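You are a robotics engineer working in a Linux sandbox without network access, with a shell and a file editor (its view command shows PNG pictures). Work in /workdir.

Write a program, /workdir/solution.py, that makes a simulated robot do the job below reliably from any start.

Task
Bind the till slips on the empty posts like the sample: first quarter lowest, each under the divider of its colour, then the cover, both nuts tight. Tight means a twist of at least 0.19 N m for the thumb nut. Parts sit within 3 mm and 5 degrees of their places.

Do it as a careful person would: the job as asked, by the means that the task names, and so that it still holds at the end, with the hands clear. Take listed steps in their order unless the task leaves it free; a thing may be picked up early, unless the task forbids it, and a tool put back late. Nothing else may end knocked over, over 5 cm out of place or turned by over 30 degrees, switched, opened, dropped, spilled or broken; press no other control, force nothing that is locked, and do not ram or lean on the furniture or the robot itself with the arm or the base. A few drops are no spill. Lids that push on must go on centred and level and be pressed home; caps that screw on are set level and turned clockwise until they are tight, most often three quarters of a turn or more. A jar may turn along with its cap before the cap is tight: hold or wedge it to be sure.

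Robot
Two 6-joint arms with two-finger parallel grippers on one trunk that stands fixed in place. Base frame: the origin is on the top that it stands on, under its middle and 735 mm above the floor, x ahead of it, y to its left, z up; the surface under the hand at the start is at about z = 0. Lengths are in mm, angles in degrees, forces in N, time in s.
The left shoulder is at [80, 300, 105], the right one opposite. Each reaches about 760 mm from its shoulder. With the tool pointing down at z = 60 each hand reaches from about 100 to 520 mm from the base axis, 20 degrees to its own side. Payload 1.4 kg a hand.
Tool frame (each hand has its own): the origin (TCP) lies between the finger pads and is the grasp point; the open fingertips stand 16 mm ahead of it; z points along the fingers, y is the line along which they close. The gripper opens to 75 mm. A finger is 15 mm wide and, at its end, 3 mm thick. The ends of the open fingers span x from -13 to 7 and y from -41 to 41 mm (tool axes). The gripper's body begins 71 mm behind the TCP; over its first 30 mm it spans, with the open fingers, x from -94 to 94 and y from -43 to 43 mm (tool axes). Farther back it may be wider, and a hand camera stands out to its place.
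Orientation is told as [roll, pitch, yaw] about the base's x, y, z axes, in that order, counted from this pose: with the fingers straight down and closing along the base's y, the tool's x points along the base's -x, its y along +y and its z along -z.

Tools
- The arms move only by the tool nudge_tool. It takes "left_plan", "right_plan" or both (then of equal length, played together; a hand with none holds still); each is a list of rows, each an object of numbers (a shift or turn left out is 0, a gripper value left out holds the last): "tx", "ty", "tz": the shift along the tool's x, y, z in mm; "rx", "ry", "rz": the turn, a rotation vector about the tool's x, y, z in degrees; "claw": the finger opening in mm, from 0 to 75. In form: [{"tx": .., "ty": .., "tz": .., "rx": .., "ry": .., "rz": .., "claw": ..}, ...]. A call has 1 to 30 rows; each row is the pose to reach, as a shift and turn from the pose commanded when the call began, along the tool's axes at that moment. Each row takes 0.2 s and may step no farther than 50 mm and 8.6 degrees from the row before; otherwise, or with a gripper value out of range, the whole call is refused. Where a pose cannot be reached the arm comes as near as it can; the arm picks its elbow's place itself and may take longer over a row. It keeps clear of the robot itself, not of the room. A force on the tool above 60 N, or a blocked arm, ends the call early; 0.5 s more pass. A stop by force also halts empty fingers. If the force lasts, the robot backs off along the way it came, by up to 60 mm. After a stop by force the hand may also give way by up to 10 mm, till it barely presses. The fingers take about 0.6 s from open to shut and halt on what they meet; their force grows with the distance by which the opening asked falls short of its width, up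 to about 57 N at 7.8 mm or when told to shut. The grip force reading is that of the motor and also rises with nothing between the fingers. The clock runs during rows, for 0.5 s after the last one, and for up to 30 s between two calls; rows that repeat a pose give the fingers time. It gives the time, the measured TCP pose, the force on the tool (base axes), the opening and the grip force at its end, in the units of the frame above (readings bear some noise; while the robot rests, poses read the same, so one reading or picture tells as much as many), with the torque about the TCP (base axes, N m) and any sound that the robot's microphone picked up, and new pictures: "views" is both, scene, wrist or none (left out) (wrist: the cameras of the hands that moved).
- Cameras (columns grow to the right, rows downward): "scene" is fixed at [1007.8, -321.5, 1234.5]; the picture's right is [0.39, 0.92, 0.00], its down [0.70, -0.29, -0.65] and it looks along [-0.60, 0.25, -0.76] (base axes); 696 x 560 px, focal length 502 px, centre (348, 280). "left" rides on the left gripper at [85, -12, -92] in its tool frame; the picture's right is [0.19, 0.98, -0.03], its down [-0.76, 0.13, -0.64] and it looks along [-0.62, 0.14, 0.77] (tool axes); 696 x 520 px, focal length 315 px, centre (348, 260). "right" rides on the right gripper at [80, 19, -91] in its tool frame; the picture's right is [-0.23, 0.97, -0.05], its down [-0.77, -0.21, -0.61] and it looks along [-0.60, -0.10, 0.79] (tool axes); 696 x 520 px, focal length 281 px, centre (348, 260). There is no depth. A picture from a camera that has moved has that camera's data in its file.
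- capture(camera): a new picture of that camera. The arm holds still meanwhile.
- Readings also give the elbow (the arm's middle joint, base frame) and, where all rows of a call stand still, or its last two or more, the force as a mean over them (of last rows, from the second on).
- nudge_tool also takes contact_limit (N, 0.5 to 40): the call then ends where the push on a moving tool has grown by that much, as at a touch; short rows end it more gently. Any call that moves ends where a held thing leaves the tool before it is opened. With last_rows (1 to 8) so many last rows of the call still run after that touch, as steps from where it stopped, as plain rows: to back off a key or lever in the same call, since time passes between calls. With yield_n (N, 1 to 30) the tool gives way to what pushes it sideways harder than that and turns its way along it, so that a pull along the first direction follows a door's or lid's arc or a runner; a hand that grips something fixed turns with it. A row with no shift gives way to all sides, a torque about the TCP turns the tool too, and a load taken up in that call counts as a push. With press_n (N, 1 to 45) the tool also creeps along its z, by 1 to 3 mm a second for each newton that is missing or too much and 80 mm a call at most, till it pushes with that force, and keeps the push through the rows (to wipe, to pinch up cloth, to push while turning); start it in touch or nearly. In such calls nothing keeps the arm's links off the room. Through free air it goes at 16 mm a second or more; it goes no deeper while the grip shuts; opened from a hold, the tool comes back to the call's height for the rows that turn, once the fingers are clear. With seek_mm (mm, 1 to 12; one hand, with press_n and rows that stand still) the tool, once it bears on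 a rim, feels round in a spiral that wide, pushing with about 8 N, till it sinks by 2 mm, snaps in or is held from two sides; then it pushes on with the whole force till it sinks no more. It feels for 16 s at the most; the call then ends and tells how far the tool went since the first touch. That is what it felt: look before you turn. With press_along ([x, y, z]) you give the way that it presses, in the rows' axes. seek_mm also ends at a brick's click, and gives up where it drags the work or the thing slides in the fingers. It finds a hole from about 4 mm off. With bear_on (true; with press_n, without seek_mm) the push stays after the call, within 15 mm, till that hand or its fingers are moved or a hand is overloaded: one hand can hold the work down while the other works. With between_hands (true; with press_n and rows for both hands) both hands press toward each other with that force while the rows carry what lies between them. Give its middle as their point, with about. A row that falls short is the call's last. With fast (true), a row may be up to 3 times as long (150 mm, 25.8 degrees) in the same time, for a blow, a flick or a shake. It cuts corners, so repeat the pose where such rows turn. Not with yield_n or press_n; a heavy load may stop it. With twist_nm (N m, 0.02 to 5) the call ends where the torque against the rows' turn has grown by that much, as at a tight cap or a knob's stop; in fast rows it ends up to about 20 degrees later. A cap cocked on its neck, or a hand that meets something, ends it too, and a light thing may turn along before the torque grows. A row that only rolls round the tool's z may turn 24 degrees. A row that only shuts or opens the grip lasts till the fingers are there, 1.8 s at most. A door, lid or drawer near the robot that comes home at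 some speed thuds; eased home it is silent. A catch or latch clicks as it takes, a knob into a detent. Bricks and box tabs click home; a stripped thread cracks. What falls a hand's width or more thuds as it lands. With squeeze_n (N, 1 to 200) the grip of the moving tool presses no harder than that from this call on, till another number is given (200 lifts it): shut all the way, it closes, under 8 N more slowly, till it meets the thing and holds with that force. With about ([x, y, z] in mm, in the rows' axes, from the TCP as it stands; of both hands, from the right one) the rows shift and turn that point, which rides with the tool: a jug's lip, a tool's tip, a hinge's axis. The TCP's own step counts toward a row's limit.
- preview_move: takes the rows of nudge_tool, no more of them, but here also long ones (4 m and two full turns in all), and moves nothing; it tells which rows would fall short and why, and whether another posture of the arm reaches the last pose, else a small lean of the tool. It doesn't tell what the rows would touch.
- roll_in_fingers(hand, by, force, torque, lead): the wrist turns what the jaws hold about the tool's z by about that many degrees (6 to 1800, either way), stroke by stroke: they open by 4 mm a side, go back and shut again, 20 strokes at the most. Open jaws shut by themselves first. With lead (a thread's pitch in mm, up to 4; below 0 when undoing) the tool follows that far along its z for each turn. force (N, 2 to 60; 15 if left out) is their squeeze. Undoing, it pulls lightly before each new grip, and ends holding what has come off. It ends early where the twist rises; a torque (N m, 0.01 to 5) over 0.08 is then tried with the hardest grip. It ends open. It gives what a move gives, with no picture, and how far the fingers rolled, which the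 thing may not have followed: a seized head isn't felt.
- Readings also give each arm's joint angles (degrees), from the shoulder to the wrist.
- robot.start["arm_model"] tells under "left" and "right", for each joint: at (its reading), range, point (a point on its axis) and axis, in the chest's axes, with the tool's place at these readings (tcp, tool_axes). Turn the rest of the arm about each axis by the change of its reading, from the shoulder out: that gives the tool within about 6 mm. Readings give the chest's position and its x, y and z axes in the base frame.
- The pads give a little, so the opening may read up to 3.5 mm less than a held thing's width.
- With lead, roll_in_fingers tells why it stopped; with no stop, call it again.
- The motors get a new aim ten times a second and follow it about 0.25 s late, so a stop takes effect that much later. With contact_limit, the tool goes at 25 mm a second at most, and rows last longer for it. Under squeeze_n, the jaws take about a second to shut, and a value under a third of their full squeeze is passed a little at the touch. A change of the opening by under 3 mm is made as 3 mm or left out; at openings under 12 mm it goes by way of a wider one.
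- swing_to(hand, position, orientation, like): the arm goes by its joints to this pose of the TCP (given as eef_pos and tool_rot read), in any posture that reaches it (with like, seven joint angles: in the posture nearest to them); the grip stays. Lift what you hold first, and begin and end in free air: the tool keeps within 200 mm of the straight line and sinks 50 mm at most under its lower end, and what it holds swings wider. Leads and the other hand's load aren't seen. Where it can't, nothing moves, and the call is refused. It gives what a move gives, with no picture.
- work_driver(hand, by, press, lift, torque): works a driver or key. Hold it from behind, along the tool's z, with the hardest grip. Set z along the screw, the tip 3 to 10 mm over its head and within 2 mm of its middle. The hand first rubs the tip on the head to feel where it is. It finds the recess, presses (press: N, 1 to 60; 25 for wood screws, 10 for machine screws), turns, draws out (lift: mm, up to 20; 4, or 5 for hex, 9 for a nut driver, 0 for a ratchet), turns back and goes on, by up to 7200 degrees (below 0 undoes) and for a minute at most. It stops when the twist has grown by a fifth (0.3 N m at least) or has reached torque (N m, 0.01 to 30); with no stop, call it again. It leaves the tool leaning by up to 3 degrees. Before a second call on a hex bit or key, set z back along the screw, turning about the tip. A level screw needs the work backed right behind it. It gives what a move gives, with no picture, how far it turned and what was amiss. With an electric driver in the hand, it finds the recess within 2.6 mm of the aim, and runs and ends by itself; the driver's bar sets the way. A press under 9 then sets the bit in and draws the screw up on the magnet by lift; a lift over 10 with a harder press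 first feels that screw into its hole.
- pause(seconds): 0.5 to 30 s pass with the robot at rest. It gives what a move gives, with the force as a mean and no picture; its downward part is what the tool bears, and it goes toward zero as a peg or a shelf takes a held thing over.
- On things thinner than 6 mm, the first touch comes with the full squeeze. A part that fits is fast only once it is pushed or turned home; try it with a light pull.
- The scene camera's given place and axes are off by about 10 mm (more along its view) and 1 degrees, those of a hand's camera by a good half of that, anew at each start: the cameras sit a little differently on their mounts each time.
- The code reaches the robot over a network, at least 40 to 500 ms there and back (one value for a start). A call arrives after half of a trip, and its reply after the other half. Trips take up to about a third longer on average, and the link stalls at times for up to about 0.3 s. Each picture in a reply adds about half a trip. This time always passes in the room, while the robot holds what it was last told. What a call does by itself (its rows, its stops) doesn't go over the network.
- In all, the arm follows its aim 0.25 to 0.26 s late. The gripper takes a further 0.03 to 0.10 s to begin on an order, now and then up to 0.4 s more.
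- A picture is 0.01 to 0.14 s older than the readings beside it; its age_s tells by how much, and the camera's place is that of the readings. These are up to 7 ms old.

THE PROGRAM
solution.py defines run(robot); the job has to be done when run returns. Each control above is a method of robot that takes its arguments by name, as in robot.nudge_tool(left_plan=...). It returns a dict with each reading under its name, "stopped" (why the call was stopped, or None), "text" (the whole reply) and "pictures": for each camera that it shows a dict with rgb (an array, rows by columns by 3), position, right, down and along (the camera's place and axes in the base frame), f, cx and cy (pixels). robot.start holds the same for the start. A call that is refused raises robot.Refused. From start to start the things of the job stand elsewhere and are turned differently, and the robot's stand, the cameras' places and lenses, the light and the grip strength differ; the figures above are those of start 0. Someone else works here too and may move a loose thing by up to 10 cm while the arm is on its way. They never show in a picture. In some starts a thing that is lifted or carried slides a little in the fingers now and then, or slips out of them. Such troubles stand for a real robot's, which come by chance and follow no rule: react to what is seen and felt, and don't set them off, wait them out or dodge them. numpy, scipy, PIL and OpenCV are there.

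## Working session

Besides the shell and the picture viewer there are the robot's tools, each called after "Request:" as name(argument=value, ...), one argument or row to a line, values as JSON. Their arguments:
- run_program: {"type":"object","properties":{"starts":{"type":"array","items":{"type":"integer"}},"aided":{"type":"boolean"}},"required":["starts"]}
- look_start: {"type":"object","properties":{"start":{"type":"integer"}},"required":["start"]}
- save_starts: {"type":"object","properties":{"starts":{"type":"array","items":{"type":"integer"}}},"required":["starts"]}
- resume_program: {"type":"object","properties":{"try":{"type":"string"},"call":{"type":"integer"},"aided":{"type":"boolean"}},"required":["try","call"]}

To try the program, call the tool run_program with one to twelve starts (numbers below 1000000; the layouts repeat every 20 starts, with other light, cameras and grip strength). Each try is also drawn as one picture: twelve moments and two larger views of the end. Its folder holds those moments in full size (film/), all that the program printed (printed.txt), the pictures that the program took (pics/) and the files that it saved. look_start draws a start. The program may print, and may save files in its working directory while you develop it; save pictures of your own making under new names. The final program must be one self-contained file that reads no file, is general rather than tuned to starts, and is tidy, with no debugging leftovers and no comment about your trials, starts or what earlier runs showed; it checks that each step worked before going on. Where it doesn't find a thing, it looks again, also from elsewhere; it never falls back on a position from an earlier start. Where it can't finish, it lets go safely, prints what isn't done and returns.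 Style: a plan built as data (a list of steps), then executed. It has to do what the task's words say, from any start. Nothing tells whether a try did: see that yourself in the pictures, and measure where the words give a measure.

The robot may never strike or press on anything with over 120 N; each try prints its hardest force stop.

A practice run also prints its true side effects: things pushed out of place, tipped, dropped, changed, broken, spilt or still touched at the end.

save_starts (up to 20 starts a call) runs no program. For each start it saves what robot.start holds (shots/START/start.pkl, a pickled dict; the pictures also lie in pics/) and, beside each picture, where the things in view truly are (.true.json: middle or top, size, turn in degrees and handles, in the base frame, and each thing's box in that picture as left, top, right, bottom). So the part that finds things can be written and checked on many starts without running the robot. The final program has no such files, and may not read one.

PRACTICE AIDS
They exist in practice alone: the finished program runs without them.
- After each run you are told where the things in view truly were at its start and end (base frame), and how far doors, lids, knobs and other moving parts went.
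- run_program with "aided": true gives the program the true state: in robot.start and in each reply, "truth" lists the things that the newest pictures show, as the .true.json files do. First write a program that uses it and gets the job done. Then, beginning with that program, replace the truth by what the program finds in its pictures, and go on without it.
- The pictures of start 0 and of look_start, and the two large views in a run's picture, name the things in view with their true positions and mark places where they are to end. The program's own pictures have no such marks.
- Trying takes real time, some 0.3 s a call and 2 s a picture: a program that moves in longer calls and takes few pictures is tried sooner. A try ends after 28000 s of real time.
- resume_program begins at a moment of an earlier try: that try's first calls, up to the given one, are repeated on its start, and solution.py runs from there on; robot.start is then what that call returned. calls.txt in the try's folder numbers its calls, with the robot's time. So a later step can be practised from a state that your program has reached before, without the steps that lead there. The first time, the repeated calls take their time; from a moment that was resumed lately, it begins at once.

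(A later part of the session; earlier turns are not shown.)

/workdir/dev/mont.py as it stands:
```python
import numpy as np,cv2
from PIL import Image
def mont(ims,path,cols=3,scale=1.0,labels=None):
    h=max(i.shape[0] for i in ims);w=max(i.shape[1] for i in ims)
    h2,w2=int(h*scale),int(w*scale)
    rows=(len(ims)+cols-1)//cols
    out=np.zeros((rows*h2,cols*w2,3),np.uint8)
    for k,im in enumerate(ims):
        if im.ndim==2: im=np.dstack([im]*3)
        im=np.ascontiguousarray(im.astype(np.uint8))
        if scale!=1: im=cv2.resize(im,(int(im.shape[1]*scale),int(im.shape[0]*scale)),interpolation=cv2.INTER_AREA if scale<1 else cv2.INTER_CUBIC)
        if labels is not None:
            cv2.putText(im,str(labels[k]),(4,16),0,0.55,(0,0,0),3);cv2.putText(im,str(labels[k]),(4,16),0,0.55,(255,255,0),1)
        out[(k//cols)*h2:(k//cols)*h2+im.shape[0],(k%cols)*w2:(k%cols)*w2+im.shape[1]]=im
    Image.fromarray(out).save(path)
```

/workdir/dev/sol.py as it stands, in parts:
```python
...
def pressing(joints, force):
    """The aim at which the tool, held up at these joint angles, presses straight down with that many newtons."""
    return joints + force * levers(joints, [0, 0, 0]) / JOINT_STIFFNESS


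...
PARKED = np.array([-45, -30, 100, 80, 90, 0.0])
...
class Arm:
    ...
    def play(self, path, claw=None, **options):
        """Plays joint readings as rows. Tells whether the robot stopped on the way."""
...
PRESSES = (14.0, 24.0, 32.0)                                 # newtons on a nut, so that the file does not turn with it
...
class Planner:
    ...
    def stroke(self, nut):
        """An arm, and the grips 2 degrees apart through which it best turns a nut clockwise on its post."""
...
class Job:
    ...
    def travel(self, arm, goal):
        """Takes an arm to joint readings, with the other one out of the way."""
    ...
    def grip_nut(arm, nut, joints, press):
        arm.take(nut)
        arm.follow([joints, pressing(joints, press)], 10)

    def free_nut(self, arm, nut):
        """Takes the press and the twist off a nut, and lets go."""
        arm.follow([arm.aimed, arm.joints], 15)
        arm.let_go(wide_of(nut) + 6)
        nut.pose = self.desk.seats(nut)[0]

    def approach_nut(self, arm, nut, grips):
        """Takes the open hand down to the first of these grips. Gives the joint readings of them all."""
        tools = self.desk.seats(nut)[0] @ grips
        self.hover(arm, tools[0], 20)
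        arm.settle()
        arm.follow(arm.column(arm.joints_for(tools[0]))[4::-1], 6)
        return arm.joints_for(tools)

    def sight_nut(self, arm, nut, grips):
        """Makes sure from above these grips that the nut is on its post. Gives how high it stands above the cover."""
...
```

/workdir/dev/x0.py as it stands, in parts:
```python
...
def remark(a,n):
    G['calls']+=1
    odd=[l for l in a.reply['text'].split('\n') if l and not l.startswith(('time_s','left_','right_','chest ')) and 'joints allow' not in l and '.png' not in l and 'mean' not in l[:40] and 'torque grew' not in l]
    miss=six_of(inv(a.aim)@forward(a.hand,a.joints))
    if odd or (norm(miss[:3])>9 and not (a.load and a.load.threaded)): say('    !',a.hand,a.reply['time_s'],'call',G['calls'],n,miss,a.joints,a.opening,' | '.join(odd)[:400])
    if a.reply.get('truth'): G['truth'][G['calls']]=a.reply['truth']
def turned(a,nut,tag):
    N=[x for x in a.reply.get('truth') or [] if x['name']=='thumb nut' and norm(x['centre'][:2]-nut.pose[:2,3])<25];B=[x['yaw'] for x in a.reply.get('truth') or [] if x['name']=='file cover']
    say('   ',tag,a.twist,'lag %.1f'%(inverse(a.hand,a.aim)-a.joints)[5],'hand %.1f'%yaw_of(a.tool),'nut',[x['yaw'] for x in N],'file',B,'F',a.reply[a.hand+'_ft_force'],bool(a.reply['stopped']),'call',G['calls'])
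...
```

```bash
cd /workdir && cat src/50_desk.py
```

```text
# ---------------------------------------------------------------- what lies where

QUARTERS = ("yellow", "green", "blue", "pink")
SIGN_BOX = np.array([[-70, 32, -70], [70, 112, 50.0]])       # where the sign stands, seen from the sample
POST_BOX = np.array([[-POST_RADIUS, -POST_RADIUS, -POST_HEIGHT], [POST_RADIUS, POST_RADIUS, 0]])
PAD_THICKNESS = 3.6


def overlap(first, second, margin=0.0):
    """Points of the first part's face that lie over or under the second part."""
    points = apply(first.pose, grid(*(np.linspace(low, high, count) for low, high, count in zip(*first.box, (40, 15, 1)))))
    local = apply(inv(second.pose), points)[:, :2]
    return points[((local > second.box[0, :2] - margin) & (local < second.box[1, :2] + margin)).all(1)]


def same_place(first, second):
    between = inv(first) @ second
    return abs(between[0, 3]) < 60 and abs(between[1, 3]) < 20 and abs(between[0, 0]) > 0.95


class Desk:
    """The parts and the fixed things around them."""

    def __init__(self):
        self.bundles = [Part(f"{colour} bundle", "bundle", colour) for colour in QUARTERS]
        self.dividers = [Part(f"{colour} divider", "divider", colour, TAB_PITCH * (1.5 - k)) for k, colour in enumerate(QUARTERS)]
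        self.cover, self.back, self.sample = (Part(kind, kind, "red") for kind in ("cover", "back", "sample"))
        self.nuts = [Part(f"{which} nut", "nut", "brown") for which in ("first", "second")]
        self.parts = [self.sample, self.back, *self.dividers, *self.bundles, self.cover, *self.nuts]
        self.palette, self.neutral, self.ground = {}, {}, None
        self.stack = [self.back]                             # the back and what is on its posts

    def tips(self):
        return self.back.pose @ shift(*((HOLES + [0, 0, POST_HEIGHT]) * self.back.scale).T)

    def top(self):
        return [part for part in self.stack if part.kind != "nut"][-1]

    def seats(self, part):
        """Where the part belongs if it comes next; a nut may be turned any way."""
        level = self.top().pose @ shift(z=part.size[2])
        if part.kind != "nut":
            return level[None]
        return level @ shift(*HOLES[self.nuts.index(part)] * part.scale) @ turn(z=np.arange(0, 360, 15))

    def lying_on(self, part):
        """The loose parts that lie on this one."""
        return [other for other in self.parts[2:] if other is not part and other not in self.stack
                and np.sum(apply(inv(part.pose), overlap(other, part))[:, 2] > other.size[2] / 2) > 2]

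    def solids(self, *but):
        """Pose and box of all that is known to stand on the desk."""
        found = [(part.pose, part.box) for part in self.parts if part.pose is not None and part not in but and not part.held]
        if self.back.pose is not None:
            found += [(tip, POST_BOX * self.back.scale) for tip in self.tips()]
        return found + [(self.sample.pose, SIGN_BOX)] * (self.sample.pose is not None)

    def learn_light(self, shots):
        """Takes each camera's cast from the dark pad, and then the table's tint."""
        light = []
        for hand in HANDS:
            views = [shot.top_view(np.eye(4), (130, -300), 4, (95, 200)) for shot in shots if shot.hand == hand]
            values = np.vstack([image[quality > 0.3] for image, quality in views])
            level = values.max(1)
            self.neutral[hand] = np.median(tint(values[(level > 35) & (level < 125) & (norm(tint(values), axis=1) < 0.25)]), 0)
            light.append(tint(values[(level > 140) & (level < 253)]) - self.neutral[hand])
        self.palette = dict(TINTS, table=(*np.median(np.vstack(light), 0), 0.03))
        for shot in shots:
            shot.neutral = self.neutral[shot.hand]

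    def taken(self, part, frame):
        """Whether something that could be mistaken for the part is known to lie there."""
        hidden = self.stack if part.threaded else self.stack[:self.stack.index(self.top())]
        others = [other for other in self.parts if other.pose is not None and not other.held and other not in [part, *hidden]]
        if part.kind != "nut":
            return any(same_place(other.pose, frame) for other in others if other.kind != "nut" and (
                norm(other.tint - part.tint) < 0.45 or other in self.stack or part.kind == "bundle" and other is self.cover))
        solids = [(other.pose, other.box) for other in others if other in (*self.nuts, self.sample, self.dividers[0])]
        spots = [(apply(inv(place), frame[None, :3, 3])[0, :2], box[:, :2])
                 for place, box in solids + [(tip, 4 * POST_BOX) for tip in self.tips()]]
        return any((np.clip(spot, *box) == spot).all() for spot, box in spots)

    def matches(self, part, colours, shots, count, growth=0.01):
        """Good fits of the part at the most promising free places of a colour map, the best first."""
        starts = islice((start for start in colours.candidates(part) if not self.taken(part, start)), count)
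        found = [locate(part, start, shots, self.solids(part), growth) for start in starts]
        return sorted([match for match in found if match.score > 0.1 and match.share() > 0.45
                       and match.suits(part) and not self.taken(part, match.pose)], key=lambda match: -match.score)

    def identify(self, shots):
        """Finds all the parts in pictures of the whole desk."""
        for part in self.parts:
            part.pose, part.scale = None, 1.0
            part.tint = np.array(TINTS["pale" if part.kind == "bundle" else part.colour][:2])
        self.learn_light(shots)
        high = TopView(shots, self.palette, DESK, 56, [])
        self.settle(self.sample, [match for match in self.matches(self.sample, high, shots, 4, 4) if match.pose[2, 3] > 38])
        low, scales = TopView(shots, self.palette, DESK, 9, self.solids()), []
        for part in self.dividers[2::-1]:
            scales.append(self.settle(part, self.matches(part, low, shots, 2, 4)).scale)
            for other in self.parts:
                other.scale = float(np.median(scales))
        self.settle(self.back, [match for match in self.matches(self.back, low, shots, 3)
                                if label_contrast(self.back, match.pose, shots, self.solids()) < 0.5])
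        self.settle(self.cover, self.matches(self.cover, low, shots, 3))
        self.name_pale_plates(low, shots)
        for nut in self.nuts:
            self.settle(nut, [match for match in self.matches(nut, low, shots, 15) if match.pose[2, 3] < 38])
        scale = np.median([self.refit(part, shots, 2).scale for part in self.bundles + self.dividers])
        for part in self.parts:
            part.scale = float(scale)
            part.pose = self.refit(part, shots).pose
        self.ground = low

    def level(self):
        """Moves the base frame so that the pad, on which most things stand, is level at height 0. Gives that change."""
        feet = np.vstack([apply(part.pose, grid(part.box[:, 0] / 2 * (part.kind == "bundle"), [0], part.box[:1, 2]))
                          for part in [self.sample, self.back] * 2 + self.bundles + self.nuts])
        tilts = turn(*grid(*[np.arange(-2.5, 2.5, 0.04)] * 2).T)
        heights = apply(tilts, feet)[..., 2]
        pad = heights[:, :8].mean(1)
        best = np.argmax(np.sum(1 / (1 + ((heights - pad[:, None]) / 0.8) ** 2), 1))
        change = shift(z=-pad[best]) @ tilts[best]
        for part in self.parts:
            part.pose = change @ part.pose if LEANS[part.kind] > 1 else upright(change @ part.pose)
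        return change

    def map_ground(self):
        """Notes where the pad lies, where rests stand or may be hidden on it, and where there surely is desk."""
        def hull(cells):
            return cv2.fillConvexPoly(np.zeros_like(bare), cv2.convexHull(np.int32(cells[:, ::-1])), 1)

        ground = self.ground
        bare = np.float32(ground.of("pad") > 0.5)
        bare[:22] = 0                                        # the arms' base plates are as dark as the pad
        padded = np.float32(ndimage.binary_fill_holes(cv2.morphologyEx(bare, cv2.MORPH_CLOSE, disc(25))))
        for part in self.parts:
            corners = apply(part.pose, grid(*(part.box + [[-6, -6, 0], [6, 6, 0]]).T))
            if corners[:, 2].max() < part.size[2] + 3:
                bare = np.maximum(bare, hull(ground.cells(corners)))
        among = hull(ground.cells(np.array([part.pose for part in self.parts] + [*map(arm_foot, HANDS)])[:, :3, 3])) > 0
        wood = ndimage.binary_erosion(ground.of("table", "cream", "pink") > 0.6, disc(10))
        wood = among | ndimage.binary_propagation(wood & (ndimage.distance_transform_edt(~among) < 50), mask=wood)
        rough = cv2.morphologyEx(padded * (1 - bare), cv2.MORPH_OPEN, disc(1))
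        ground.layers.update(padded=padded, rough=rough, desk=hull(np.argwhere(wood)))

    @staticmethod
    def settle(part, matches):
        if not matches:
            raise Trouble(f"the {part.name} is not to be seen")
        part.pose = matches[0].pose
        return matches[0]

    def name_pale_plates(self, colours, shots):
        """Tells the four bundles and the pink divider apart by how their tints and their print differ."""
        parts, plates = self.bundles + self.dividers[3:], []
        found = self.matches(parts[0], colours, shots, 8) + self.matches(parts[4], colours, shots, 2)
        for match in sorted(found, key=lambda match: -match.score):
            spots = apply(match.pose, grid([-55, -45, -35, 35, 45, 55], [-15, -5, 5], [0]) * match.scale)
            bare = colours.at(colours.of("pale", "pink", "cream", "table"), spots) + 1e-6
            if not any(same_place(match.pose, frame) for frame, _ in plates):
                plates.append((match.pose, np.r_[match.tint, np.average(colours.at(colours.of("print"), spots), weights=bare)]))
        if len(plates) < 5:
            raise Trouble("not all the bundles and dividers are to be seen")
        usual = np.array([(*SLIP_TINTS[colour], 1) for colour in QUARTERS] + [(*TINTS["pink"][:2], 0)])
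        order = min(permutations(plates[:5]), key=lambda row: np.var(([looks for _, looks in row] - usual) * [1, 1, 0.3], 0).sum())
        for part, (frame, looks) in zip(parts, order):
            part.pose, part.tint = frame, looks[:2]
        self.palette["pink"] = (*parts[4].tint, TINTS["pink"][2])

    def refit(self, part, shots, growth=0.01):
        views, lean = best_shots(shots, part.pose, part.size / 2), LEANS[part.kind] / 2
        return fit(part, part.pose, views, self.solids(part), (4, 4, 3, lean, lean, 3, growth), (4, 2, 1.5, 1))

    def confirm(self, part, shots):
        """Corrects the part's pose from close pictures. Tells whether it is still about where it was."""
        lean = LEANS[part.kind] / 4 if part not in self.stack else 0.01
        match = fit(part, part.pose, shots, self.solids(part), (5, 5, 1.5, lean, lean, 4, 0.01), (6, 4, 3, 2, 1.5, 1))
        note("confirm", part, match, shots, self)   #DEV
        if match.firm(part):
            self.move(part, match.pose)
        return match.firm(part)

    def gap_under(self, nut, shots):
        """How high a nut stands above its seat; infinite if it is not seen on its post."""
        seat = self.seats(nut)[0]
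        match = fit(nut, shift(z=THREAD / 2) @ seat, best_shots(shots, seat, nut.size / 2), self.solids(nut),
                    (1.5, 1.5, 3, 0.01, 0.01, 0.01, 0.01), (4, 3, 2, 1.5, 1))
        note("gap", nut, match, shots, self, seat)   #DEV
        return (match.pose - seat)[2, 3] if match.firm(nut) and norm((match.pose - seat)[:2, 3]) < 3 else np.inf

    def sits(self, part, shots):
        """Tells whether a part that was last known over its seat is seen on it. If so, it belongs to the file."""
        seat = self.seats(part)[0]
        if part.threaded or norm((part.pose - seat)[:2, 3]) > 15:
            return False
        shots = best_shots(shots, seat, part.size / 2)
        if part.kind == "nut":
            if not self.confirm(self.cover, shots) or self.gap_under(part, shots) > 2 * THREAD:
                return False
            part.pose = self.seats(part)[0]
            self.stack += [part] * (part not in self.stack)
            return True
        bound = replace(part, threaded=True)
        match = fit(bound, seat, shots, self.solids(part), (5, 5, 1.5, 0.01, 0.01, 4, 0.01), (6, 4, 3, 2, 1.5, 1))
        note("sits", bound, match, shots, self, seat)   #DEV
        part.threaded = match.firm(bound) and match.suits(part) and abs((match.pose - seat)[2, 3]) < 3.5
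        if part.threaded:
            part.pose = seat
            self.stack.append(part)
            self.move(part, match.pose)
        return part.threaded

    def find_again(self, part, shots):
        """Searches pictures for a part that has moved; a nut may have fallen on the cover. Tells whether it was found."""
        nut, top = part.kind == "nut", self.top()
        for height in [9] * (part is not top) + [top.pose[2, 3] + nut * part.size[2]] * (nut or part is top):
            colours = TopView(shots, self.palette, DESK, height, [(self.sample.pose, box) for box in (self.sample.box, SIGN_BOX)])
            found = [match for match in self.matches(part, colours, shots, 12 if nut else 4)
                     if match.firm(part) and abs(match.pose[2, 3] - height) < (5 if part is top else 25)]
            if found:
                best = max(found, key=lambda match: match.score - 4 * norm(match.tint - part.tint) * (not nut))
                note("found", part, best, shots, self)   #DEV
                if nut and part in self.stack:
                    self.stack.remove(part)
                self.move(part, best.pose)
                return True
        return False

    def move(self, part, frame):
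        """Notes a part's new pose; what is on the posts moves as one."""
        if part not in self.stack:
            part.pose = frame
            return
        change = upright(frame) @ inv(part.pose)
        for plate in self.stack:
            plate.pose = change @ plate.pose
```

```bash
cd /workdir && tail -25 runs/026_start108/log.txt | cut -c1-220; echo; grep -n "blue divider" runs/026_start110/log.txt | head -20 | cut -c1-200; cat dev/vn.py
```

```text
    down short 5.1 at [ 0.6  1.3 -2.1] F [-1.5, -0.3, 4.4]
# bind the cover: the fingers do not get down beside the cover (call 428)
    leg cover left off 0 lean 0 roll 0 last True cost 0.5 at [215.2  44.1  -1.9] call 428
 69 confirm cover [ 0.3 -0.4  0.1 -0.1 -0.0  0.1] sh 0.97 1.00 n 83 dt 0.08 
    settle [ 2.2  0.2 -0.3 -0.1  0.2 -0.2] False
    down short 4.7 at [-0.8  1.5 -1.7] F [-0.6, -0.5, 5.7]
# bind the cover: the fingers do not get down beside the cover (call 435)
    leg cover left off 0 lean 0 roll 0 last True cost 0.5 at [215.7  44.3  -1.8] call 435
 70 confirm cover [-0.8  1.1 -0.0 -0.2 -0.0 -0.2] sh 0.98 0.96 n 82 dt 0.09 
    settle [ 1.0 -0.2 -0.3 -0.2  0.1 -0.2] False
    down short 4.8 at [-1.0  1.2 -1.8] F [0.0, -0.7, 3.9]
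# bind the cover: the fingers do not get down beside the cover (call 442)
    leg cover left off 0 lean 0 roll 0 last True cost 0.5 at [214.6  43.5  -1.8] call 442
 71 confirm cover [ 0.2  0.2 -0.0  0.3 -0.0  0.0] sh 0.95 0.95 n 81 dt 0.09 
    settle [ 1.2  1.0 -1.6 -0.3 -0.1 -0.1] False
    down short 4.7 at [ 0.1  1.3 -1.7] F [-1.4, 0.7, 4.7]
# bind the cover: the fingers do not get down beside the cover (call 449)
    leg cover left off 0 lean 0 roll 0 last True cost 0.5 at [214.4  43.7  -1.8] call 449
 72 confirm cover [ 0.0  0.0 -0.1 -0.0  0.0  0.0] sh 0.98 0.96 n 82 dt 0.08 
    settle [ 0.9  0.4 -0.8 -0.3 -0.0 -0.0] False
    down short 4.9 at [-1.2  1.5 -1.9] F [0.6, -2.9, 5.4]
# bind the cover: the fingers do not get down beside the cover (call 456)
## take the hands clear call 456
# not done: bind the cover; set the first nut on its post; run the first nut down; tighten the first nut; set the second nut on its post; run the second nut down; tighten the second nut (call 457)
VERDICT not done: bind the cover; set the first nut on its post; run | t=1041 troubles 9 bad ['blue divider?', 'pink slip bundle', 'file cover'] nuts [[-171, 226, 4], [-20, -158, 8]]

9:    blue divider [ 371.0 -134.4   13.4] 156.0 1.6 1.071
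103:## bind the blue divider call 222
104:    leg blue divider right off -17 lean 0 roll 0 last False cost 5.2 at [ 371.0 -134.4   13.4] call 222
105: 36 confirm blue divider [-0.3  0.2 -0.8 -0.0  0.3  0.1] sh 0.97 1.00 n 56 dt 0.05 
108: 37 held blue divider [ 0.3 -0.3 -0.2  0.1 -0.3  0.2] sh 0.85 0.56 n 45 dt 0.03 
110:    leg blue divider left off 0 lean 0 roll 0 last True cost 0.5 at [233.9 -25.9  -0.4] call 238
111: 38 confirm blue divider [ 0.8 -1.6 -0.8 -0.0 -0.1 -0.1] sh 1.00 1.00 n 64 dt 0.10 
115:# bind the blue divider: the fingers do not get down beside the blue divider (call 246)
116:    leg blue divider left off 0 lean 0 roll 0 last True cost 0.5 at [232.3 -26.6  -1.2] call 246
117: 39 confirm blue divider [ 0.0  0.2 -0.2  0.2 -0.0  0.0] sh 0.98 1.00 n 64 dt 0.04 
121:# bind the blue divider: the fingers do not get down beside the blue divider (call 253)
122:    leg blue divider left off 0 lean 0 roll 0 last True cost 0.5 at [232.5 -26.6  -1.4] call 253
123: 40 confirm blue divider [-0.0  0.0  0.2  0.0  0.0  0.0] sh 1.00 1.00 n 64 dt 0.10 
127:# bind the blue divider: the fingers do not get down beside the blue divider (call 260)
128:    leg blue divider left off 0 lean 0 roll 0 last True cost 0.5 at [232.5 -26.6  -1.2] call 260
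129: 41 confirm blue divider [ 0.0 -0.3 -0.4 -0.0 -0.0 -0.0] sh 1.00 1.00 n 64 dt 0.10 
133:# bind the blue divider: the fingers do not get down beside the blue divider (call 267)
134:    leg blue divider left off 0 lean 0 roll 0 last True cost 0.5 at [232.2 -26.6  -1.6] call 267
135: 42 confirm blue divider [-0.0  0.3  0.3 -0.1  0.0  0.1] sh 1.00 1.00 n 64 dt 0.12 
139:# bind the blue divider: the fingers do not get down beside the blue divider (call 274)
import pickle,sys,glob
sys.path.insert(0,'/workdir/dev')
import sol
from sol import *
from mont import mont
sol.note=lambda *a:None
np.set_printoptions(precision=1,suppress=True,linewidth=200,floatmode='fixed')
def load(f):
    r=pickle.load(open(f,'rb'));d=Desk();d.palette=r['palette']
    for p,v in zip(d.parts,r['parts']): p.__dict__.update(v)
    d.stack=[p for n in r['stack'] for p in d.parts if p.name==n];S=[]
    for v in r['shots']:
        s=Shot.__new__(Shot);s.__dict__=dict(v);s.rgb=cv2.imdecode(v['rgb'],1);s.clear=np.unpackbits(v['clear'])[:s.rgb[...,0].size].reshape(s.rgb.shape[:2])>0;S.append(s)
    return r['tag'],[p for p in d.parts if p.name==r['part']['name']][0],Match(**r['match']),S,d
def draw(p,m,s):
    im=s.rgb.copy();im[~s.clear]=im[~s.clear]*.6+(0,0,70)
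    for x,f,n in zip(s.project(apply(m.pose,p.outline()[:,:3]*p.scale)),m.found,m.seen):
        if n: cv2.circle(im,tuple(map(int,np.round(x))),2,(0,255,0) if f>n/2 else (255,0,0),-1)
    return im
if __name__=='__main__':
    ims=[];L=[]
    for a in sys.argv[1:]:
        if not a.isdigit(): run=sorted(glob.glob(f'/workdir/runs/*{a}'))[-1];continue
        t,p,m,S,d=load(f'{run}/n{int(a):03d}.pkl');ims+=[draw(p,m,s) for s in S[-2:]];L+=[f"{run[-8:]} {a} {t} {p.name}"]*len(S[-2:])
    mont(ims,'/workdir/v/a.png',2 if len(ims)<5 else 3,.9 if len(ims)<5 else .65,L)
```

```bash
cd /workdir && python3 dev/vn.py 026_start110 38 41 026_start108 69 72; sed -n 103,122p runs/026_start110/log.txt | cut -c1-200; grep -n "cover" runs/026_start108/log.txt | head -8 | cut -c1-200;  grep -A14 "## bind the cover" runs/026_start108/log.txt | cut -c1-200
```

```text
## bind the blue divider call 222
    leg blue divider right off -17 lean 0 roll 0 last False cost 5.2 at [ 371.0 -134.4   13.4] call 222
 36 confirm blue divider [-0.3  0.2 -0.8 -0.0  0.3  0.1] sh 0.97 1.00 n 56 dt 0.05 
    settle [-1.3  0.6 -0.8 -0.1 -0.3  0.1] False
    down short 0.0 at [-1.0  0.4  3.0] F [0.5, 0.0, 0.7]
 37 held blue divider [ 0.3 -0.3 -0.2  0.1 -0.3  0.2] sh 0.85 0.56 n 45 dt 0.03 
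    put short 3.1 at [-0.1 -1.9 -3.1] F [0.3, 1.4, 4.0]
    leg blue divider left off 0 lean 0 roll 0 last True cost 0.5 at [233.9 -25.9  -0.4] call 238
 38 confirm blue divider [ 0.8 -1.6 -0.8 -0.0 -0.1 -0.1] sh 1.00 1.00 n 64 dt 0.10 
    settle [ 0.5  0.4  0.2  0.0 -0.1 -0.2] False
    ! left 509.6 call 246 5 [  0.5   0.2 -10.6  -0.3  -0.2  -0.2] [ 64.1  33.4  86.0  63.1  90.3 -25.6] 72.0 
    down short 6.7 at [ 0.1  0.9 -3.7] F [0.4, -2.8, 7.1]
# bind the blue divider: the fingers do not get down beside the blue divider (call 246)
    leg blue divider left off 0 lean 0 roll 0 last True cost 0.5 at [232.3 -26.6  -1.2] call 246
 39 confirm blue divider [ 0.0  0.2 -0.2  0.2 -0.0  0.0] sh 0.98 1.00 n 64 dt 0.04 
    settle [-0.4  0.6  0.0  0.2 -0.1 -0.3] False
    ! left 519.9 call 253 5 [  0.4   0.3 -10.9  -0.1  -0.4  -0.3] [ 64.0  33.1  86.4  62.7  90.3 -25.6] 72.0 
    down short 7.0 at [-0.1  0.7 -4.0] F [0.5, -3.1, 5.8]
# bind the blue divider: the fingers do not get down beside the blue divider (call 253)
    leg blue divider left off 0 lean 0 roll 0 last True cost 0.5 at [232.5 -26.6  -1.4] call 253
15:    cover [487.1 -71.0  10.8] 19.0 0.4 0.948
190:## bind the cover call 381
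191:    leg cover right off 0 lean -7 roll 0 last False cost 6.0 at [487.1 -71.0  10.8] call 381
192: 63 confirm cover [ 2.0 -0.2 -0.3  0.3 -0.1  0.2] sh 0.92 0.92 n 86 dt 0.16 
195: 64 held cover [-0.1 -0.2  0.0  0.2 -0.1  0.0] sh 0.87 0.73 n 73 dt 0.18 
197:    leg cover left off 0 lean 0 roll 0 last True cost 0.5 at [215.1  45.5  -0.8] call 399
198: 65 confirm cover [-1.7  0.5 -1.0  0.2 -0.6 -0.1] sh 0.92 0.96 n 83 dt 0.09 
201:# bind the cover: the fingers do not get down beside the cover (call 407)
## bind the cover call 381
    leg cover right off 0 lean -7 roll 0 last False cost 6.0 at [487.1 -71.0  10.8] call 381
 63 confirm cover [ 2.0 -0.2 -0.3  0.3 -0.1  0.2] sh 0.92 0.92 n 86 dt 0.16 
    settle [-0.6 -0.4  0.8  0.1  0.1  0.1] False
    down short 0.5 at [ 0.7 -0.3  2.4] F [-4.1, -2.0, -1.9]
 64 held cover [-0.1 -0.2  0.0  0.2 -0.1  0.0] sh 0.87 0.73 n 73 dt 0.18 
    put short 1.0 at [ 0.4 -1.0 -1.0] F [-0.8, -1.0, 1.3]
    leg cover left off 0 lean 0 roll 0 last True cost 0.5 at [215.1  45.5  -0.8] call 399
 65 confirm cover [-1.7  0.5 -1.0  0.2 -0.6 -0.1] sh 0.92 0.96 n 83 dt 0.09 
    settle [ 0.3  0.4 -1.8 -0.1 -0.1 -0.1] False
    down short 4.8 at [-1.3  1.1 -1.8] F [-1.1, 2.1, 4.6]
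# bind the cover: the fingers do not get down beside the cover (call 407)
    leg cover left off 0 lean 0 roll 0 last True cost 0.5 at [214.6  43.8  -1.8] call 407
 66 confirm cover [ 0.1 -0.4  0.1  0.1 -0.0  0.0] sh 0.95 0.96 n 82 dt 0.08 
    settle [ 1.0 -0.6 -0.8 -0.2  0.1 -0.0] False
```

View /workdir/v/a.png

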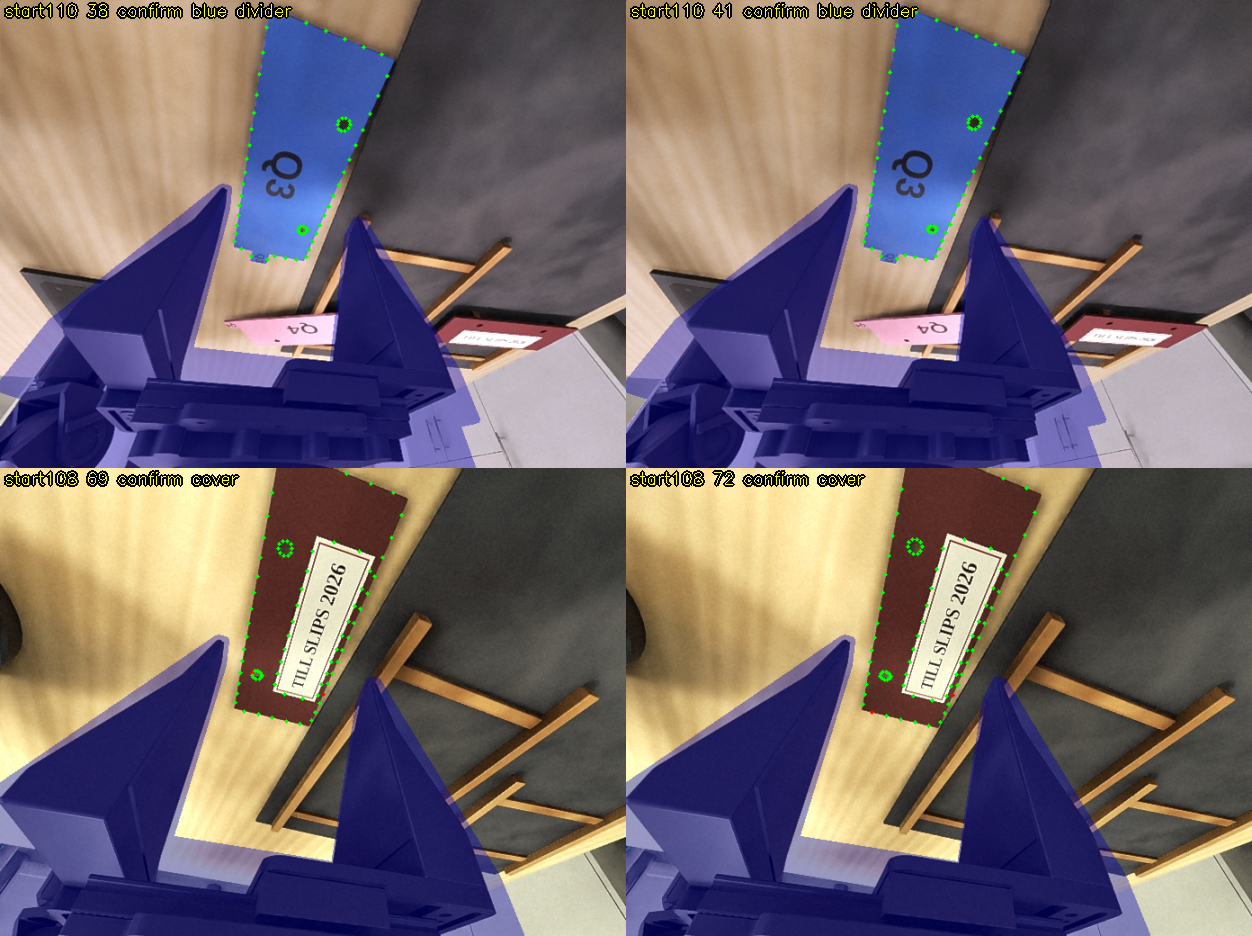

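```bash
cd /workdir && cat dev/wr.py; python3 dev/wr.py "026*" v | cut -c1-400 | head -70; ls runs/026_start111 | head -20
```

```text
import sys,re,glob
for f in sorted(glob.glob('/workdir/runs/'+sys.argv[1]+'/log.txt')):
    print(f);o=''
    for l in open(f):
        m=re.match(r'\s+(wring|stroke) (\S+) lag (\S+) hand (\S+) nut \[(.*?)\] file \[(.*?)\] F.*(True|False)',l)
        if m:
            if m[1]=='stroke': o+=f"{m[2]}{'!' if m[7]=='True' else ''} "
            elif len(sys.argv)>2: o+=f"{round(float(m[2])*100)}/{m[3]}/{m[5][:-2]}/{m[6][:-2]} "
            else: o+=f"{round(float(m[2])*100)} "
        elif o and ' gap ' in l: print('  ',o,'gap',re.findall(r'-?\d+\.\d',l)[2]);o=''
/workdir/runs/026_start108/log.txt
/workdir/runs/026_start109/log.txt
   0.06 0.08 0.1 0.04 0.11 0.03 0.1 0.06 -0.11!  gap -0.2
   18/-1.8/94/147 19/-1.7/90/147 32/-1.4/86/147 13/-1.5/82/147 24/-2.0/79/147 24/-2.0/75/147 32/-2.3/72/147 49/-2.9/68/147 29/-2.7/68/147 38/-2.5/64/147 25/-2.4/64/147 50/-3.0/61/147 31/-2.6/61/147 41/-3.2/58/147 32/-3.0/58/147  gap -0.5
   0.02 0.07 0.05 0.08 0.07 0.05 0.09 0.01 -0.09!  gap -1.0
   20/-1.6/-39/148 35/-1.8/-42/148 34/-1.9/-46/148 31/-1.9/-50/148 32/-2.3/-53/148 32/-2.4/-57/148 34/-2.6/-61/147 41/-3.0/-64/147 31/-2.7/-64/147 38/-2.8/-68/147 37/-2.6/-68/147  gap -0.4
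/workdir/runs/026_start110/log.txt
/workdir/runs/026_start111/log.txt
   0.05 0.07 0.07 0.11 0.01 0.08 0.08 0.06 0.08 0.03!  gap 0.3
   16/1.3/-155/-40 22/1.0/-160/-40 17/1.0/-164/-40 21/0.8/-168/-40 18/1.1/-171/-40 24/1.4/-175/-40 23/1.4/-179/-40 13/1.5/177/-40 16/1.8/173/-40 19/1.7/169/-40 23/1.9/166/-40 16/2.0/162/-40  gap 0.3
   15/0.9/159/-40 21/1.3/156/-40 13/1.5/152/-40 22/1.2/148/-40 24/1.2/144/-40 18/1.6/140/-40 26/1.6/136/-40 15/1.8/133/-40 27/1.8/129/-40 23/1.7/125/-40 27/1.8/121/-40 20/1.9/117/-40  gap -0.4
   24/0.7/115/-40 15/1.2/111/-40 26/1.6/108/-40 19/1.0/103/-40 25/1.8/100/-40 25/1.4/95/-40 24/1.5/92/-40 13/1.7/88/-40 25/1.9/84/-40 31/1.9/80/-40 34/2.1/77/-40 24/2.0/73/-40  gap -0.4
   23/0.8/70/-40 19/1.5/66/-40 25/1.3/62/-40 15/1.4/59/-40 30/1.3/55/-40 24/1.7/51/-40 12/1.6/47/-40 33/1.7/43/-41 26/1.8/39/-41 34/1.9/36/-41 22/1.8/32/-41 22/2.1/28/-41  gap -0.0
   26/1.3/26/-41 30/1.4/23/-41 24/1.7/19/-41 24/1.7/15/-41 21/2.0/11/-41 25/2.0/7/-41 16/1.9/4/-41 17/2.2/0/-41 91/4.5/-1/-41 67/4.2/-1/-41  gap -0.1
   0.07 0.05 0.0 0.04 0.08 0.05 0.06 0.08 0.13 0.15 -0.06!  gap 0.1
   11/1.4/174/-43 18/1.5/171/-43 13/1.5/167/-43 16/1.7/163/-43 27/1.5/159/-43 16/1.8/155/-43 23/1.7/151/-43 30/1.7/147/-43 12/1.6/143/-43 18/1.9/139/-43 31/2.0/136/-43 25/2.1/132/-43  gap 0.0
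   15/1.2/129/-43 17/1.9/126/-43 28/1.5/121/-43 33/2.0/118/-43 24/2.0/114/-44 24/1.8/110/-44 30/1.8/106/-44 36/2.1/102/-44 23/2.1/98/-44 26/2.1/94/-44 24/2.1/90/-44 26/2.3/86/-44  gap -0.4
   19/1.9/84/-44 40/2.0/80/-44 14/1.4/79/-44 24/2.0/76/-44 26/1.8/72/-44 21/1.7/68/-45 25/2.0/64/-45 41/2.1/60/-45 17/1.5/60/-45 23/2.1/57/-45 31/2.3/53/-45 26/2.3/49/-45 31/2.4/45/-45 29/2.5/41/-45  gap -0.4
   23/1.8/39/-45 35/2.0/35/-45 28/2.4/32/-45 28/2.5/28/-45 42/2.1/23/-46 19/1.5/23/-46 34/2.3/20/-46 42/2.3/16/-46 18/1.6/15/-46 52/2.7/12/-46 40/2.6/12/-46  gap -0.2
calls.txt
film
film.png
log.txt
n000.pkl
n001.pkl
n002.pkl
n003.pkl
n004.pkl
n005.pkl
n006.pkl
n007.pkl
n008.pkl
n009.pkl
n010.pkl
n011.pkl
n012.pkl
n013.pkl
n014.pkl
n015.pkl
```

```bash
cd /workdir && cat src/10_geometry.py
```

```text
"""Binds four bundles of till slips, their dividers and the cover on the posts of a file back and tightens both nuts.

The hands first photograph the desk from several sides; these pictures calibrate the arms and show where things lie.
Then a list of steps is worked off, each of them guided and checked by the hand cameras.
Lengths are in mm and angles in degrees; a pose is a 4 x 4 matrix.
"""
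from dataclasses import dataclass, replace
from itertools import cycle, islice, permutations, product

import cv2
import numpy as np
from scipy import ndimage
from scipy.spatial.transform import Rotation

HANDS = ("left", "right")
inv = np.linalg.inv
norm = np.linalg.norm


class Trouble(Exception):
    """A step did not work out."""


# ---------------------------------------------------------------- geometry

def pose(axes, position):
    matrix = np.zeros(np.broadcast_shapes(np.shape(axes)[:-2], np.shape(position)[:-1]) + (4, 4))
    matrix[..., :3, :3], matrix[..., :3, 3], matrix[..., 3, 3] = axes, position, 1
    return matrix


def rotation(vector):
    vector = np.asarray(vector, float)
    return Rotation.from_rotvec(vector.reshape(-1, 3), degrees=True).as_matrix().reshape(vector.shape + (3,))


def motion(six):
    """The pose that shifts by the first three numbers and turns by the rotation vector in the last three."""
    six = np.asarray(six, float)
    return pose(rotation(six[..., 3:]), six[..., :3])


def six_of(matrix):
    vector = Rotation.from_matrix(matrix[..., :3, :3].reshape(-1, 3, 3)).as_rotvec(degrees=True)
    return np.concatenate([matrix[..., :3, 3], vector.reshape(matrix.shape[:-2] + (3,))], -1)


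def shift(x=0.0, y=0.0, z=0.0):
    return pose(np.eye(3), np.stack(np.broadcast_arrays(x, y, z), -1))


def turn(x=0.0, y=0.0, z=0.0):
    return pose(rotation(np.stack(np.broadcast_arrays(x, y, z), -1)), np.zeros(3))


def apply(matrix, points):
    """Points (n, 3) moved by one pose or by each of several."""
    return np.asarray(points, float) @ np.swapaxes(matrix[..., :3, :3], -1, -2) + matrix[..., None, :3, 3]


def unit(vectors):
    return vectors / np.maximum(norm(vectors, axis=-1, keepdims=True), 1e-9)


def yaw_of(matrix):
    return np.degrees(np.arctan2(matrix[..., 1, 0], matrix[..., 0, 0]))


def tilt_of(matrix):
    return np.degrees(np.arccos(np.clip(matrix[..., 2, 2], -1, 1)))


def upright(matrix):
    return pose(turn(z=yaw_of(matrix))[..., :3, :3], matrix[..., :3, 3])


def bell(offsets):
    return np.exp(-np.sum(offsets ** 2, -1) / 2)


def grid(*axes):
    """All combinations of the given values, one per row."""
    return np.stack(np.meshgrid(*axes, indexing="ij"), -1).reshape(-1, len(axes)).astype(float)


# ---------------------------------------------------------------- kinematics

# The left arm at the joint angles SQUARE, as robot.start["arm_model"] describes it; the right arm is its mirror image.
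SQUARE = np.array([0, 0, 90, 90, 90, 0.0])
JOINT_POINTS = np.array([[60, 300, 105], [80, 300, 105], [80, 300, 369],
                         [325, 300, 429], [325, 300, 355], [325, 300, 355.0]])
JOINT_AXES = np.array([[0, 0, -1], [0, 1, 0], [0, 1, 0], [0, 1, 0], [1, 0, 0], [0, 0, 1.0]])
JOINT_LOW = np.array([-148, -88, 25, -88, 2, -118.0])         # the elbow stays short of straight
JOINT_HIGH = np.array([173, 118, 175, 87, 178, 118.0])
STRETCHED = 42.0                                             # below this elbow angle, the errors change quickly with it
TOOL_DOWN = np.diag([-1, 1, -1, 1.0])
TOOL_AT_SQUARE = shift(281, 300, 188.7) @ TOOL_DOWN
MIRROR = {"left": np.eye(4), "right": np.diag([1, -1, 1, 1.0])}
HAND_MASS_CENTRE = [-35, 0, -110]
JOINT_SAG = np.array([0, 1.35, 0.4, 5.2, 7.6, 0]) / 1000     # unread bend per mm of the hand's lever
JOINT_STIFFNESS = np.radians([80, 80, 80, 10, 10, 10]) * 1000        # N mm for each degree off the aim
BASE_PLAY = 0.09                                             # unread lag of the first joint


def chain(joints):
    """The tool pose of the left arm, and the points and axes of its joints."""
    frame, points, axes = np.eye(4), [], []
    for k, (point, axis) in enumerate(zip(JOINT_POINTS, JOINT_AXES)):
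        spin = rotation(axis * (joints[..., k, None] - SQUARE[k]))
        frame = frame @ pose(spin, point - spin @ point)
        points.append(frame[..., :3, :3] @ point + frame[..., :3, 3])
        axes.append(frame[..., :3, :3] @ axis)
    return frame @ TOOL_AT_SQUARE, np.stack(points, -2), np.stack(axes, -2)


def forward(hand, joints):
    return MIRROR[hand] @ chain(np.asarray(joints, float))[0] @ MIRROR[hand]


def levers(joints, spot):
    """The lever on each joint of a downward force at a spot of the hand."""
    tool, points, axes = chain(joints)
    return np.sum(np.cross(apply(tool, [spot]) - points, [0, 0, -1]) * axes, -1)


def sag(joints):
    return JOINT_SAG * levers(joints, HAND_MASS_CENTRE)


def pressing(joints, force):
    """The aim at which the tool, held up at these joint angles, presses straight down with that many newtons."""
    return joints + force * levers(joints, [0, 0, 0]) / JOINT_STIFFNESS


def inverse(hand, tool):
    """Joint angles for tool poses; NaN where the arm is too short."""
    tool = MIRROR[hand] @ tool @ MIRROR[hand]
    wrist = apply(tool @ inv(TOOL_AT_SQUARE), JOINT_POINTS[5:])[..., 0, :] - JOINT_POINTS[0]
    heading = np.arctan2(wrist[..., 1], wrist[..., 0])
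    cos, sin = np.cos(heading)[..., None], np.sin(heading)[..., None]
    outward = tool[..., 0, :3] * cos + tool[..., 1, :3] * sin
    sideways = tool[..., 1, :3] * cos - tool[..., 0, :3] * sin
    lean = np.arctan2(outward[..., 2], -tool[..., 2, 2])
    offset, upper, fore, short, _ = norm(np.diff(JOINT_POINTS, axis=0), axis=1)
    out = np.hypot(wrist[..., 0], wrist[..., 1]) - offset - short * np.sin(lean)
    up = wrist[..., 2] + short * np.cos(lean)
    with np.errstate(invalid="ignore"):
        bend = np.arccos((out ** 2 + up ** 2 - upper ** 2 - fore ** 2) / (2 * upper * fore))
    shoulder = np.arctan2(out, up) - np.arctan2(fore * np.sin(bend), upper + fore * np.cos(bend))
    forearm = JOINT_POINTS[3] - JOINT_POINTS[2]
    elbow = bend - np.arctan2(forearm[0], forearm[2])
    return SQUARE + np.degrees(np.stack([-heading, shoulder, elbow, -lean - shoulder - elbow,
                                         np.arcsin(np.clip(sideways[..., 2], -1, 1)),
                                         np.arctan2(-sideways[..., 0], sideways[..., 1])], -1))


def joint_room(joints):
    """How far the nearest joint is from its end; negative where the pose is out of reach."""
    return np.nan_to_num(np.minimum(joints - JOINT_LOW, JOINT_HIGH - joints).min(-1), nan=-99.0)
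```

```bash
cd /workdir && cat dev/resume.sh dev/build.sh dev/ed.py; grep "##" runs/026_start109/log.txt | tail -7; grep "##" runs/026_start111/log.txt | tail -7; grep -n "class TopView" -A48 src/40_vision.py | head -90; grep -n "THREAD" src/40_vision.py
```

```text
#!/bin/bash
# usage: resume.sh folder call  (call must be one of the '##' lines in log.txt)
cd /workdir; t=$(grep -E "^## .* call $2$" runs/$1/log.txt | sed -E 's/^## (.*) call.*/\1/')
echo "RESUME=('$1',$2,'$t')" > dev/xr.py; cat dev/xr.py; dev/build.sh dev/x0.py dev/xr.py "${@:3}"
#!/bin/bash
cd /workdir; cat src/*.py > dev/sol.py
if [ "$1" = final ]; then cp dev/sol.py solution.py; elif [ -n "$1" ]; then cat dev/sol.py "$@" > solution.py; fi
g,c,a,v,d,p,j=['/workdir/src/'+n+'.py' for n in '10_geometry 20_calibration 30_arm 40_vision 50_desk 55_planning 60_job'.split()]
def sub(f,x,y,n=1):
    s=open(f).read();assert s.count(x)>=1,(f,x);assert n!=1 or s.count(x)==1,('many',x);open(f,'w').write(s.replace(x,y))
def between(f,x,y,new):
    s=open(f).read();i=s.index(x);k=s.index(y,i+1) if y else len(s);open(f,'w').write(s[:i]+new+s[k:])
## set the first nut on its post call 378
## run the first nut down call 402
## tighten the first nut call 465
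## set the second nut on its post call 489
## run the second nut down call 512
## tighten the second nut call 575
## take the hands clear call 595
## set the first nut on its post call 298
## run the first nut down call 320
## tighten the first nut call 389
## set the second nut on its post call 492
## run the second nut down call 516
## tighten the second nut call 591
## take the hands clear call 676
246:class TopView:
247-    """The desk seen from above, as shares of a palette's colours and as marks."""
248-    STEP = 2.0
249-
250-    def __init__(self, shots, palette, area, height, solids):
251-        self.corner, self.height = np.array(area[0], float), height
252-        names, shape = [*palette, "print", "holes", "cosine", "sine"], ((area[1] - area[0]) / self.STEP).astype(int)
253-        sums, total = np.zeros((*shape, len(names)), np.float32), np.full(shape, 1e-9, np.float32)
254-        for shot in shots:
255-            mask = shot.clear & ~shot.cover([apply(frame, grid(*box.T)) for frame, box in solids], 1)
256-            image, quality = shot.top_view(shift(z=height), self.corner, self.STEP / 2, 2 * shape, mask)
257-            seen = quality[::2, ::2] > 0.15
258-            plain, signs, quality = (layer[::2, ::2][seen] for layer in (*marks(image), quality))
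259-            weights = quality ** 5 * np.where(plain.max(-1) > 252, 0.3, 1)
260-            sums[seen] += np.c_[colour_shares(plain, shot, palette), signs] * weights[:, None]
261-            total[seen] += weights
262-        self.layers = dict(zip(names, np.moveaxis(sums / total[..., None], -1, 0)))
263-
264-    def of(self, *names):
265-        return sum(self.layers[name] for name in names)
266-
267-    def cells(self, points):
268-        return (points[..., :2] - self.corner) / self.STEP
269-
270-    def at(self, layer, points):
271-        return ndimage.map_coordinates(layer, np.moveaxis(self.cells(points), -1, 0), order=1)
272-
273-    def evidence(self, part):
274-        """What speaks for the part at each cell, and what against; parts that may lie on it do neither."""
275-        ink = self.of("print")
276-        if part.kind == "bundle":
277-            return self.of("pale", "pink") * (1 + ink) / 2 + self.of("cream", "table") * ink, self.of("pad", "brown")
278-        if part.kind == "nut":
279-            return self.of("brown") + 0.7 * self.of("yellow"), 1 - self.of("brown", "yellow")
280-        return self.of(part.colour) * (1 - 0.5 * ink * (part.colour == "pink")), self.of("pad", "table", "cream", "brown")
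281-
282-    def candidates(self, part):
283-        """The poses at which the part's shape fits its colour, the best first."""
284-        own, against = self.evidence(part)
285-        half = part.size[:2] / 2
286-        span = np.arange(-int(norm(half) / self.STEP) - 6, int(norm(half) / self.STEP) + 7) * self.STEP
287-        yaws, scores = [0] if part.kind == "nut" else np.arange(0, 180, 5), []
288-        for yaw in yaws:
289-            local = apply(turn(z=-yaw), grid(span, span, [0]))[:, :2].reshape(len(span), -1, 2)
290-            out = norm(local, axis=2) - half[0] if part.kind == "nut" else (np.abs(local) - half).max(2)
291-            body, rim = out < 0, np.abs(out) < 4
292-            terms = [(own - against, body / body.sum()), (own, (np.abs(out - 7) < 5) / -body.sum()),
293-                     *zip((self.of("cosine"), self.of("sine")), directions(out, 0.1) * rim * 2 / rim.sum())]
294-            holes = np.round(apply(turn(z=yaw), HOLES * part.scale * (part.kind != "nut"))[:, :2] / self.STEP).astype(int)
14:THREAD = 5.0                                                 # how far a nut has to be screwed down
```

```bash
cd /workdir && sed -i "s/not (a.load and a.load.threaded)/not (a.load and a.load.kind=='nut')/" dev/x0.py && cat > dev/x8.py <<'E'

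def _w(self):
    for nut in self.desk.nuts:
        for k in range(3):
            arm, grips = self.planner.stroke(nut)
            path = self.approach_nut(arm, nut, grips[:25:2])
            self.grip_nut(arm, nut, path[0], PRESSES[1])
            for joints in pressing(path[1:], PRESSES[1]):
                for _ in range(2):
                    arm.play(joints[None]); turned(arm, nut, "wring")
                if abs((arm.aimed-arm.joints)[5])>10: break
            self.free_nut(arm, nut)
            self.sight_nut(arm, nut, grips)
    for arm in self.arms: self.travel(arm, PARKED)
Job.withdraw=_w
E
dev/resume.sh 026_start109 595 dev/x8.py; tail -3 runs/026_start109/calls.txt | cut -c1-150; sed -n 594,597p runs/026_start109/calls.txt | cut -c1-150
```

```text
RESUME=('026_start109',595,'take the hands clear')
595 1329.8 s nudge_tool
596 1332.3 s nudge_tool
597 1333.2 s nudge_tool
594 1328.7 s nudge_tool
595 1329.8 s nudge_tool
596 1332.3 s nudge_tool
597 1333.2 s nudge_tool
```

Request:
resume_program(
  try="026_start109",
  call=595,
  aided=true,
)

```text
start 109: the program ran to its end; ended at 1708 s after 259 calls; force stops 0; side effects: none; picture: runs/027_start109/film.png
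truly, at the start (base frame, mm): file back middle [336.0, 230.0, 37.0], turned 146.0 degrees; yellow slip bundle middle [473.0, 466.0, 7.0], turned 5.0 degrees; yellow divider middle [291.0, 57.0, 13.0], turned 174.0 degrees; green slip bundle middle [474.0, 358.0, 7.0], turned -4.0 degrees; green divider middle [445.0, -57.0, 16.0], turned -41.0 degrees; blue slip bundle middle [463.0, 39.0, 7.0], turned 0.0 degrees; blue divider middle [291.0, -42.0, 13.0], turned -178.0 degrees; pink slip bundle middle [477.0, 566.0, 7.0], turned -178.0 degrees; pink divider middle [239.0, -108.0, 14.0], turned -16.0 degrees; file cover middle [462.0, -41.0, 13.0], turned 1.0 degrees; thumb nut middle [524.0, 147.0, 9.0], turned -67.0 degrees; thumb nut middle [537.0, 281.0, 9.0], turned -142.0 degrees; black desk pad middle [385.0, 201.0, 0.0], turned 88.0 degrees; finished slip file middle [341.0, 456.0, 39.0], turned 85.0 degrees; sample sign middle [268.0, 464.0, 57.0], turned 88.0 degrees; wooden rest middle [458.0, -88.0, 7.0], turned 88.0 degrees
truly, at the end (base frame, mm): file back middle [354.0, 250.0, 37.0], turned 65.0 degrees; yellow slip bundle middle [354.0, 249.0, 13.0], turned 64.0 degrees; yellow divider middle [357.0, 255.0, 19.0], turned 64.0 degrees; green slip bundle middle [354.0, 249.0, 25.0], turned 64.0 degrees; green divider middle [358.0, 255.0, 32.0], turned 64.0 degrees; blue slip bundle middle [354.0, 249.0, 38.0], turned 64.0 degrees; blue divider middle [357.0, 256.0, 44.0], turned 64.0 degrees; pink slip bundle middle [354.0, 249.0, 51.0], turned 64.0 degrees; pink divider middle [358.0, 255.0, 57.0], turned 64.0 degrees; file cover middle [354.0, 249.0, 60.0], turned 64.0 degrees; thumb nut middle [319.0, 220.0, 68.0], turned -92.0 degrees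; thumb nut middle [355.0, 296.0, 68.0], turned 140.0 degrees; sample sign middle [268.0, 464.0, 57.0], turned 88.0 degrees; finished slip file middle [341.0, 457.0, 39.0], turned 85.0 degrees; black desk pad middle [385.0, 202.0, 0.0], turned 88.0 degrees
done | t=1708 troubles 0 bad [] nuts [[-42, 19, 8], [42, 19, 8]]
```

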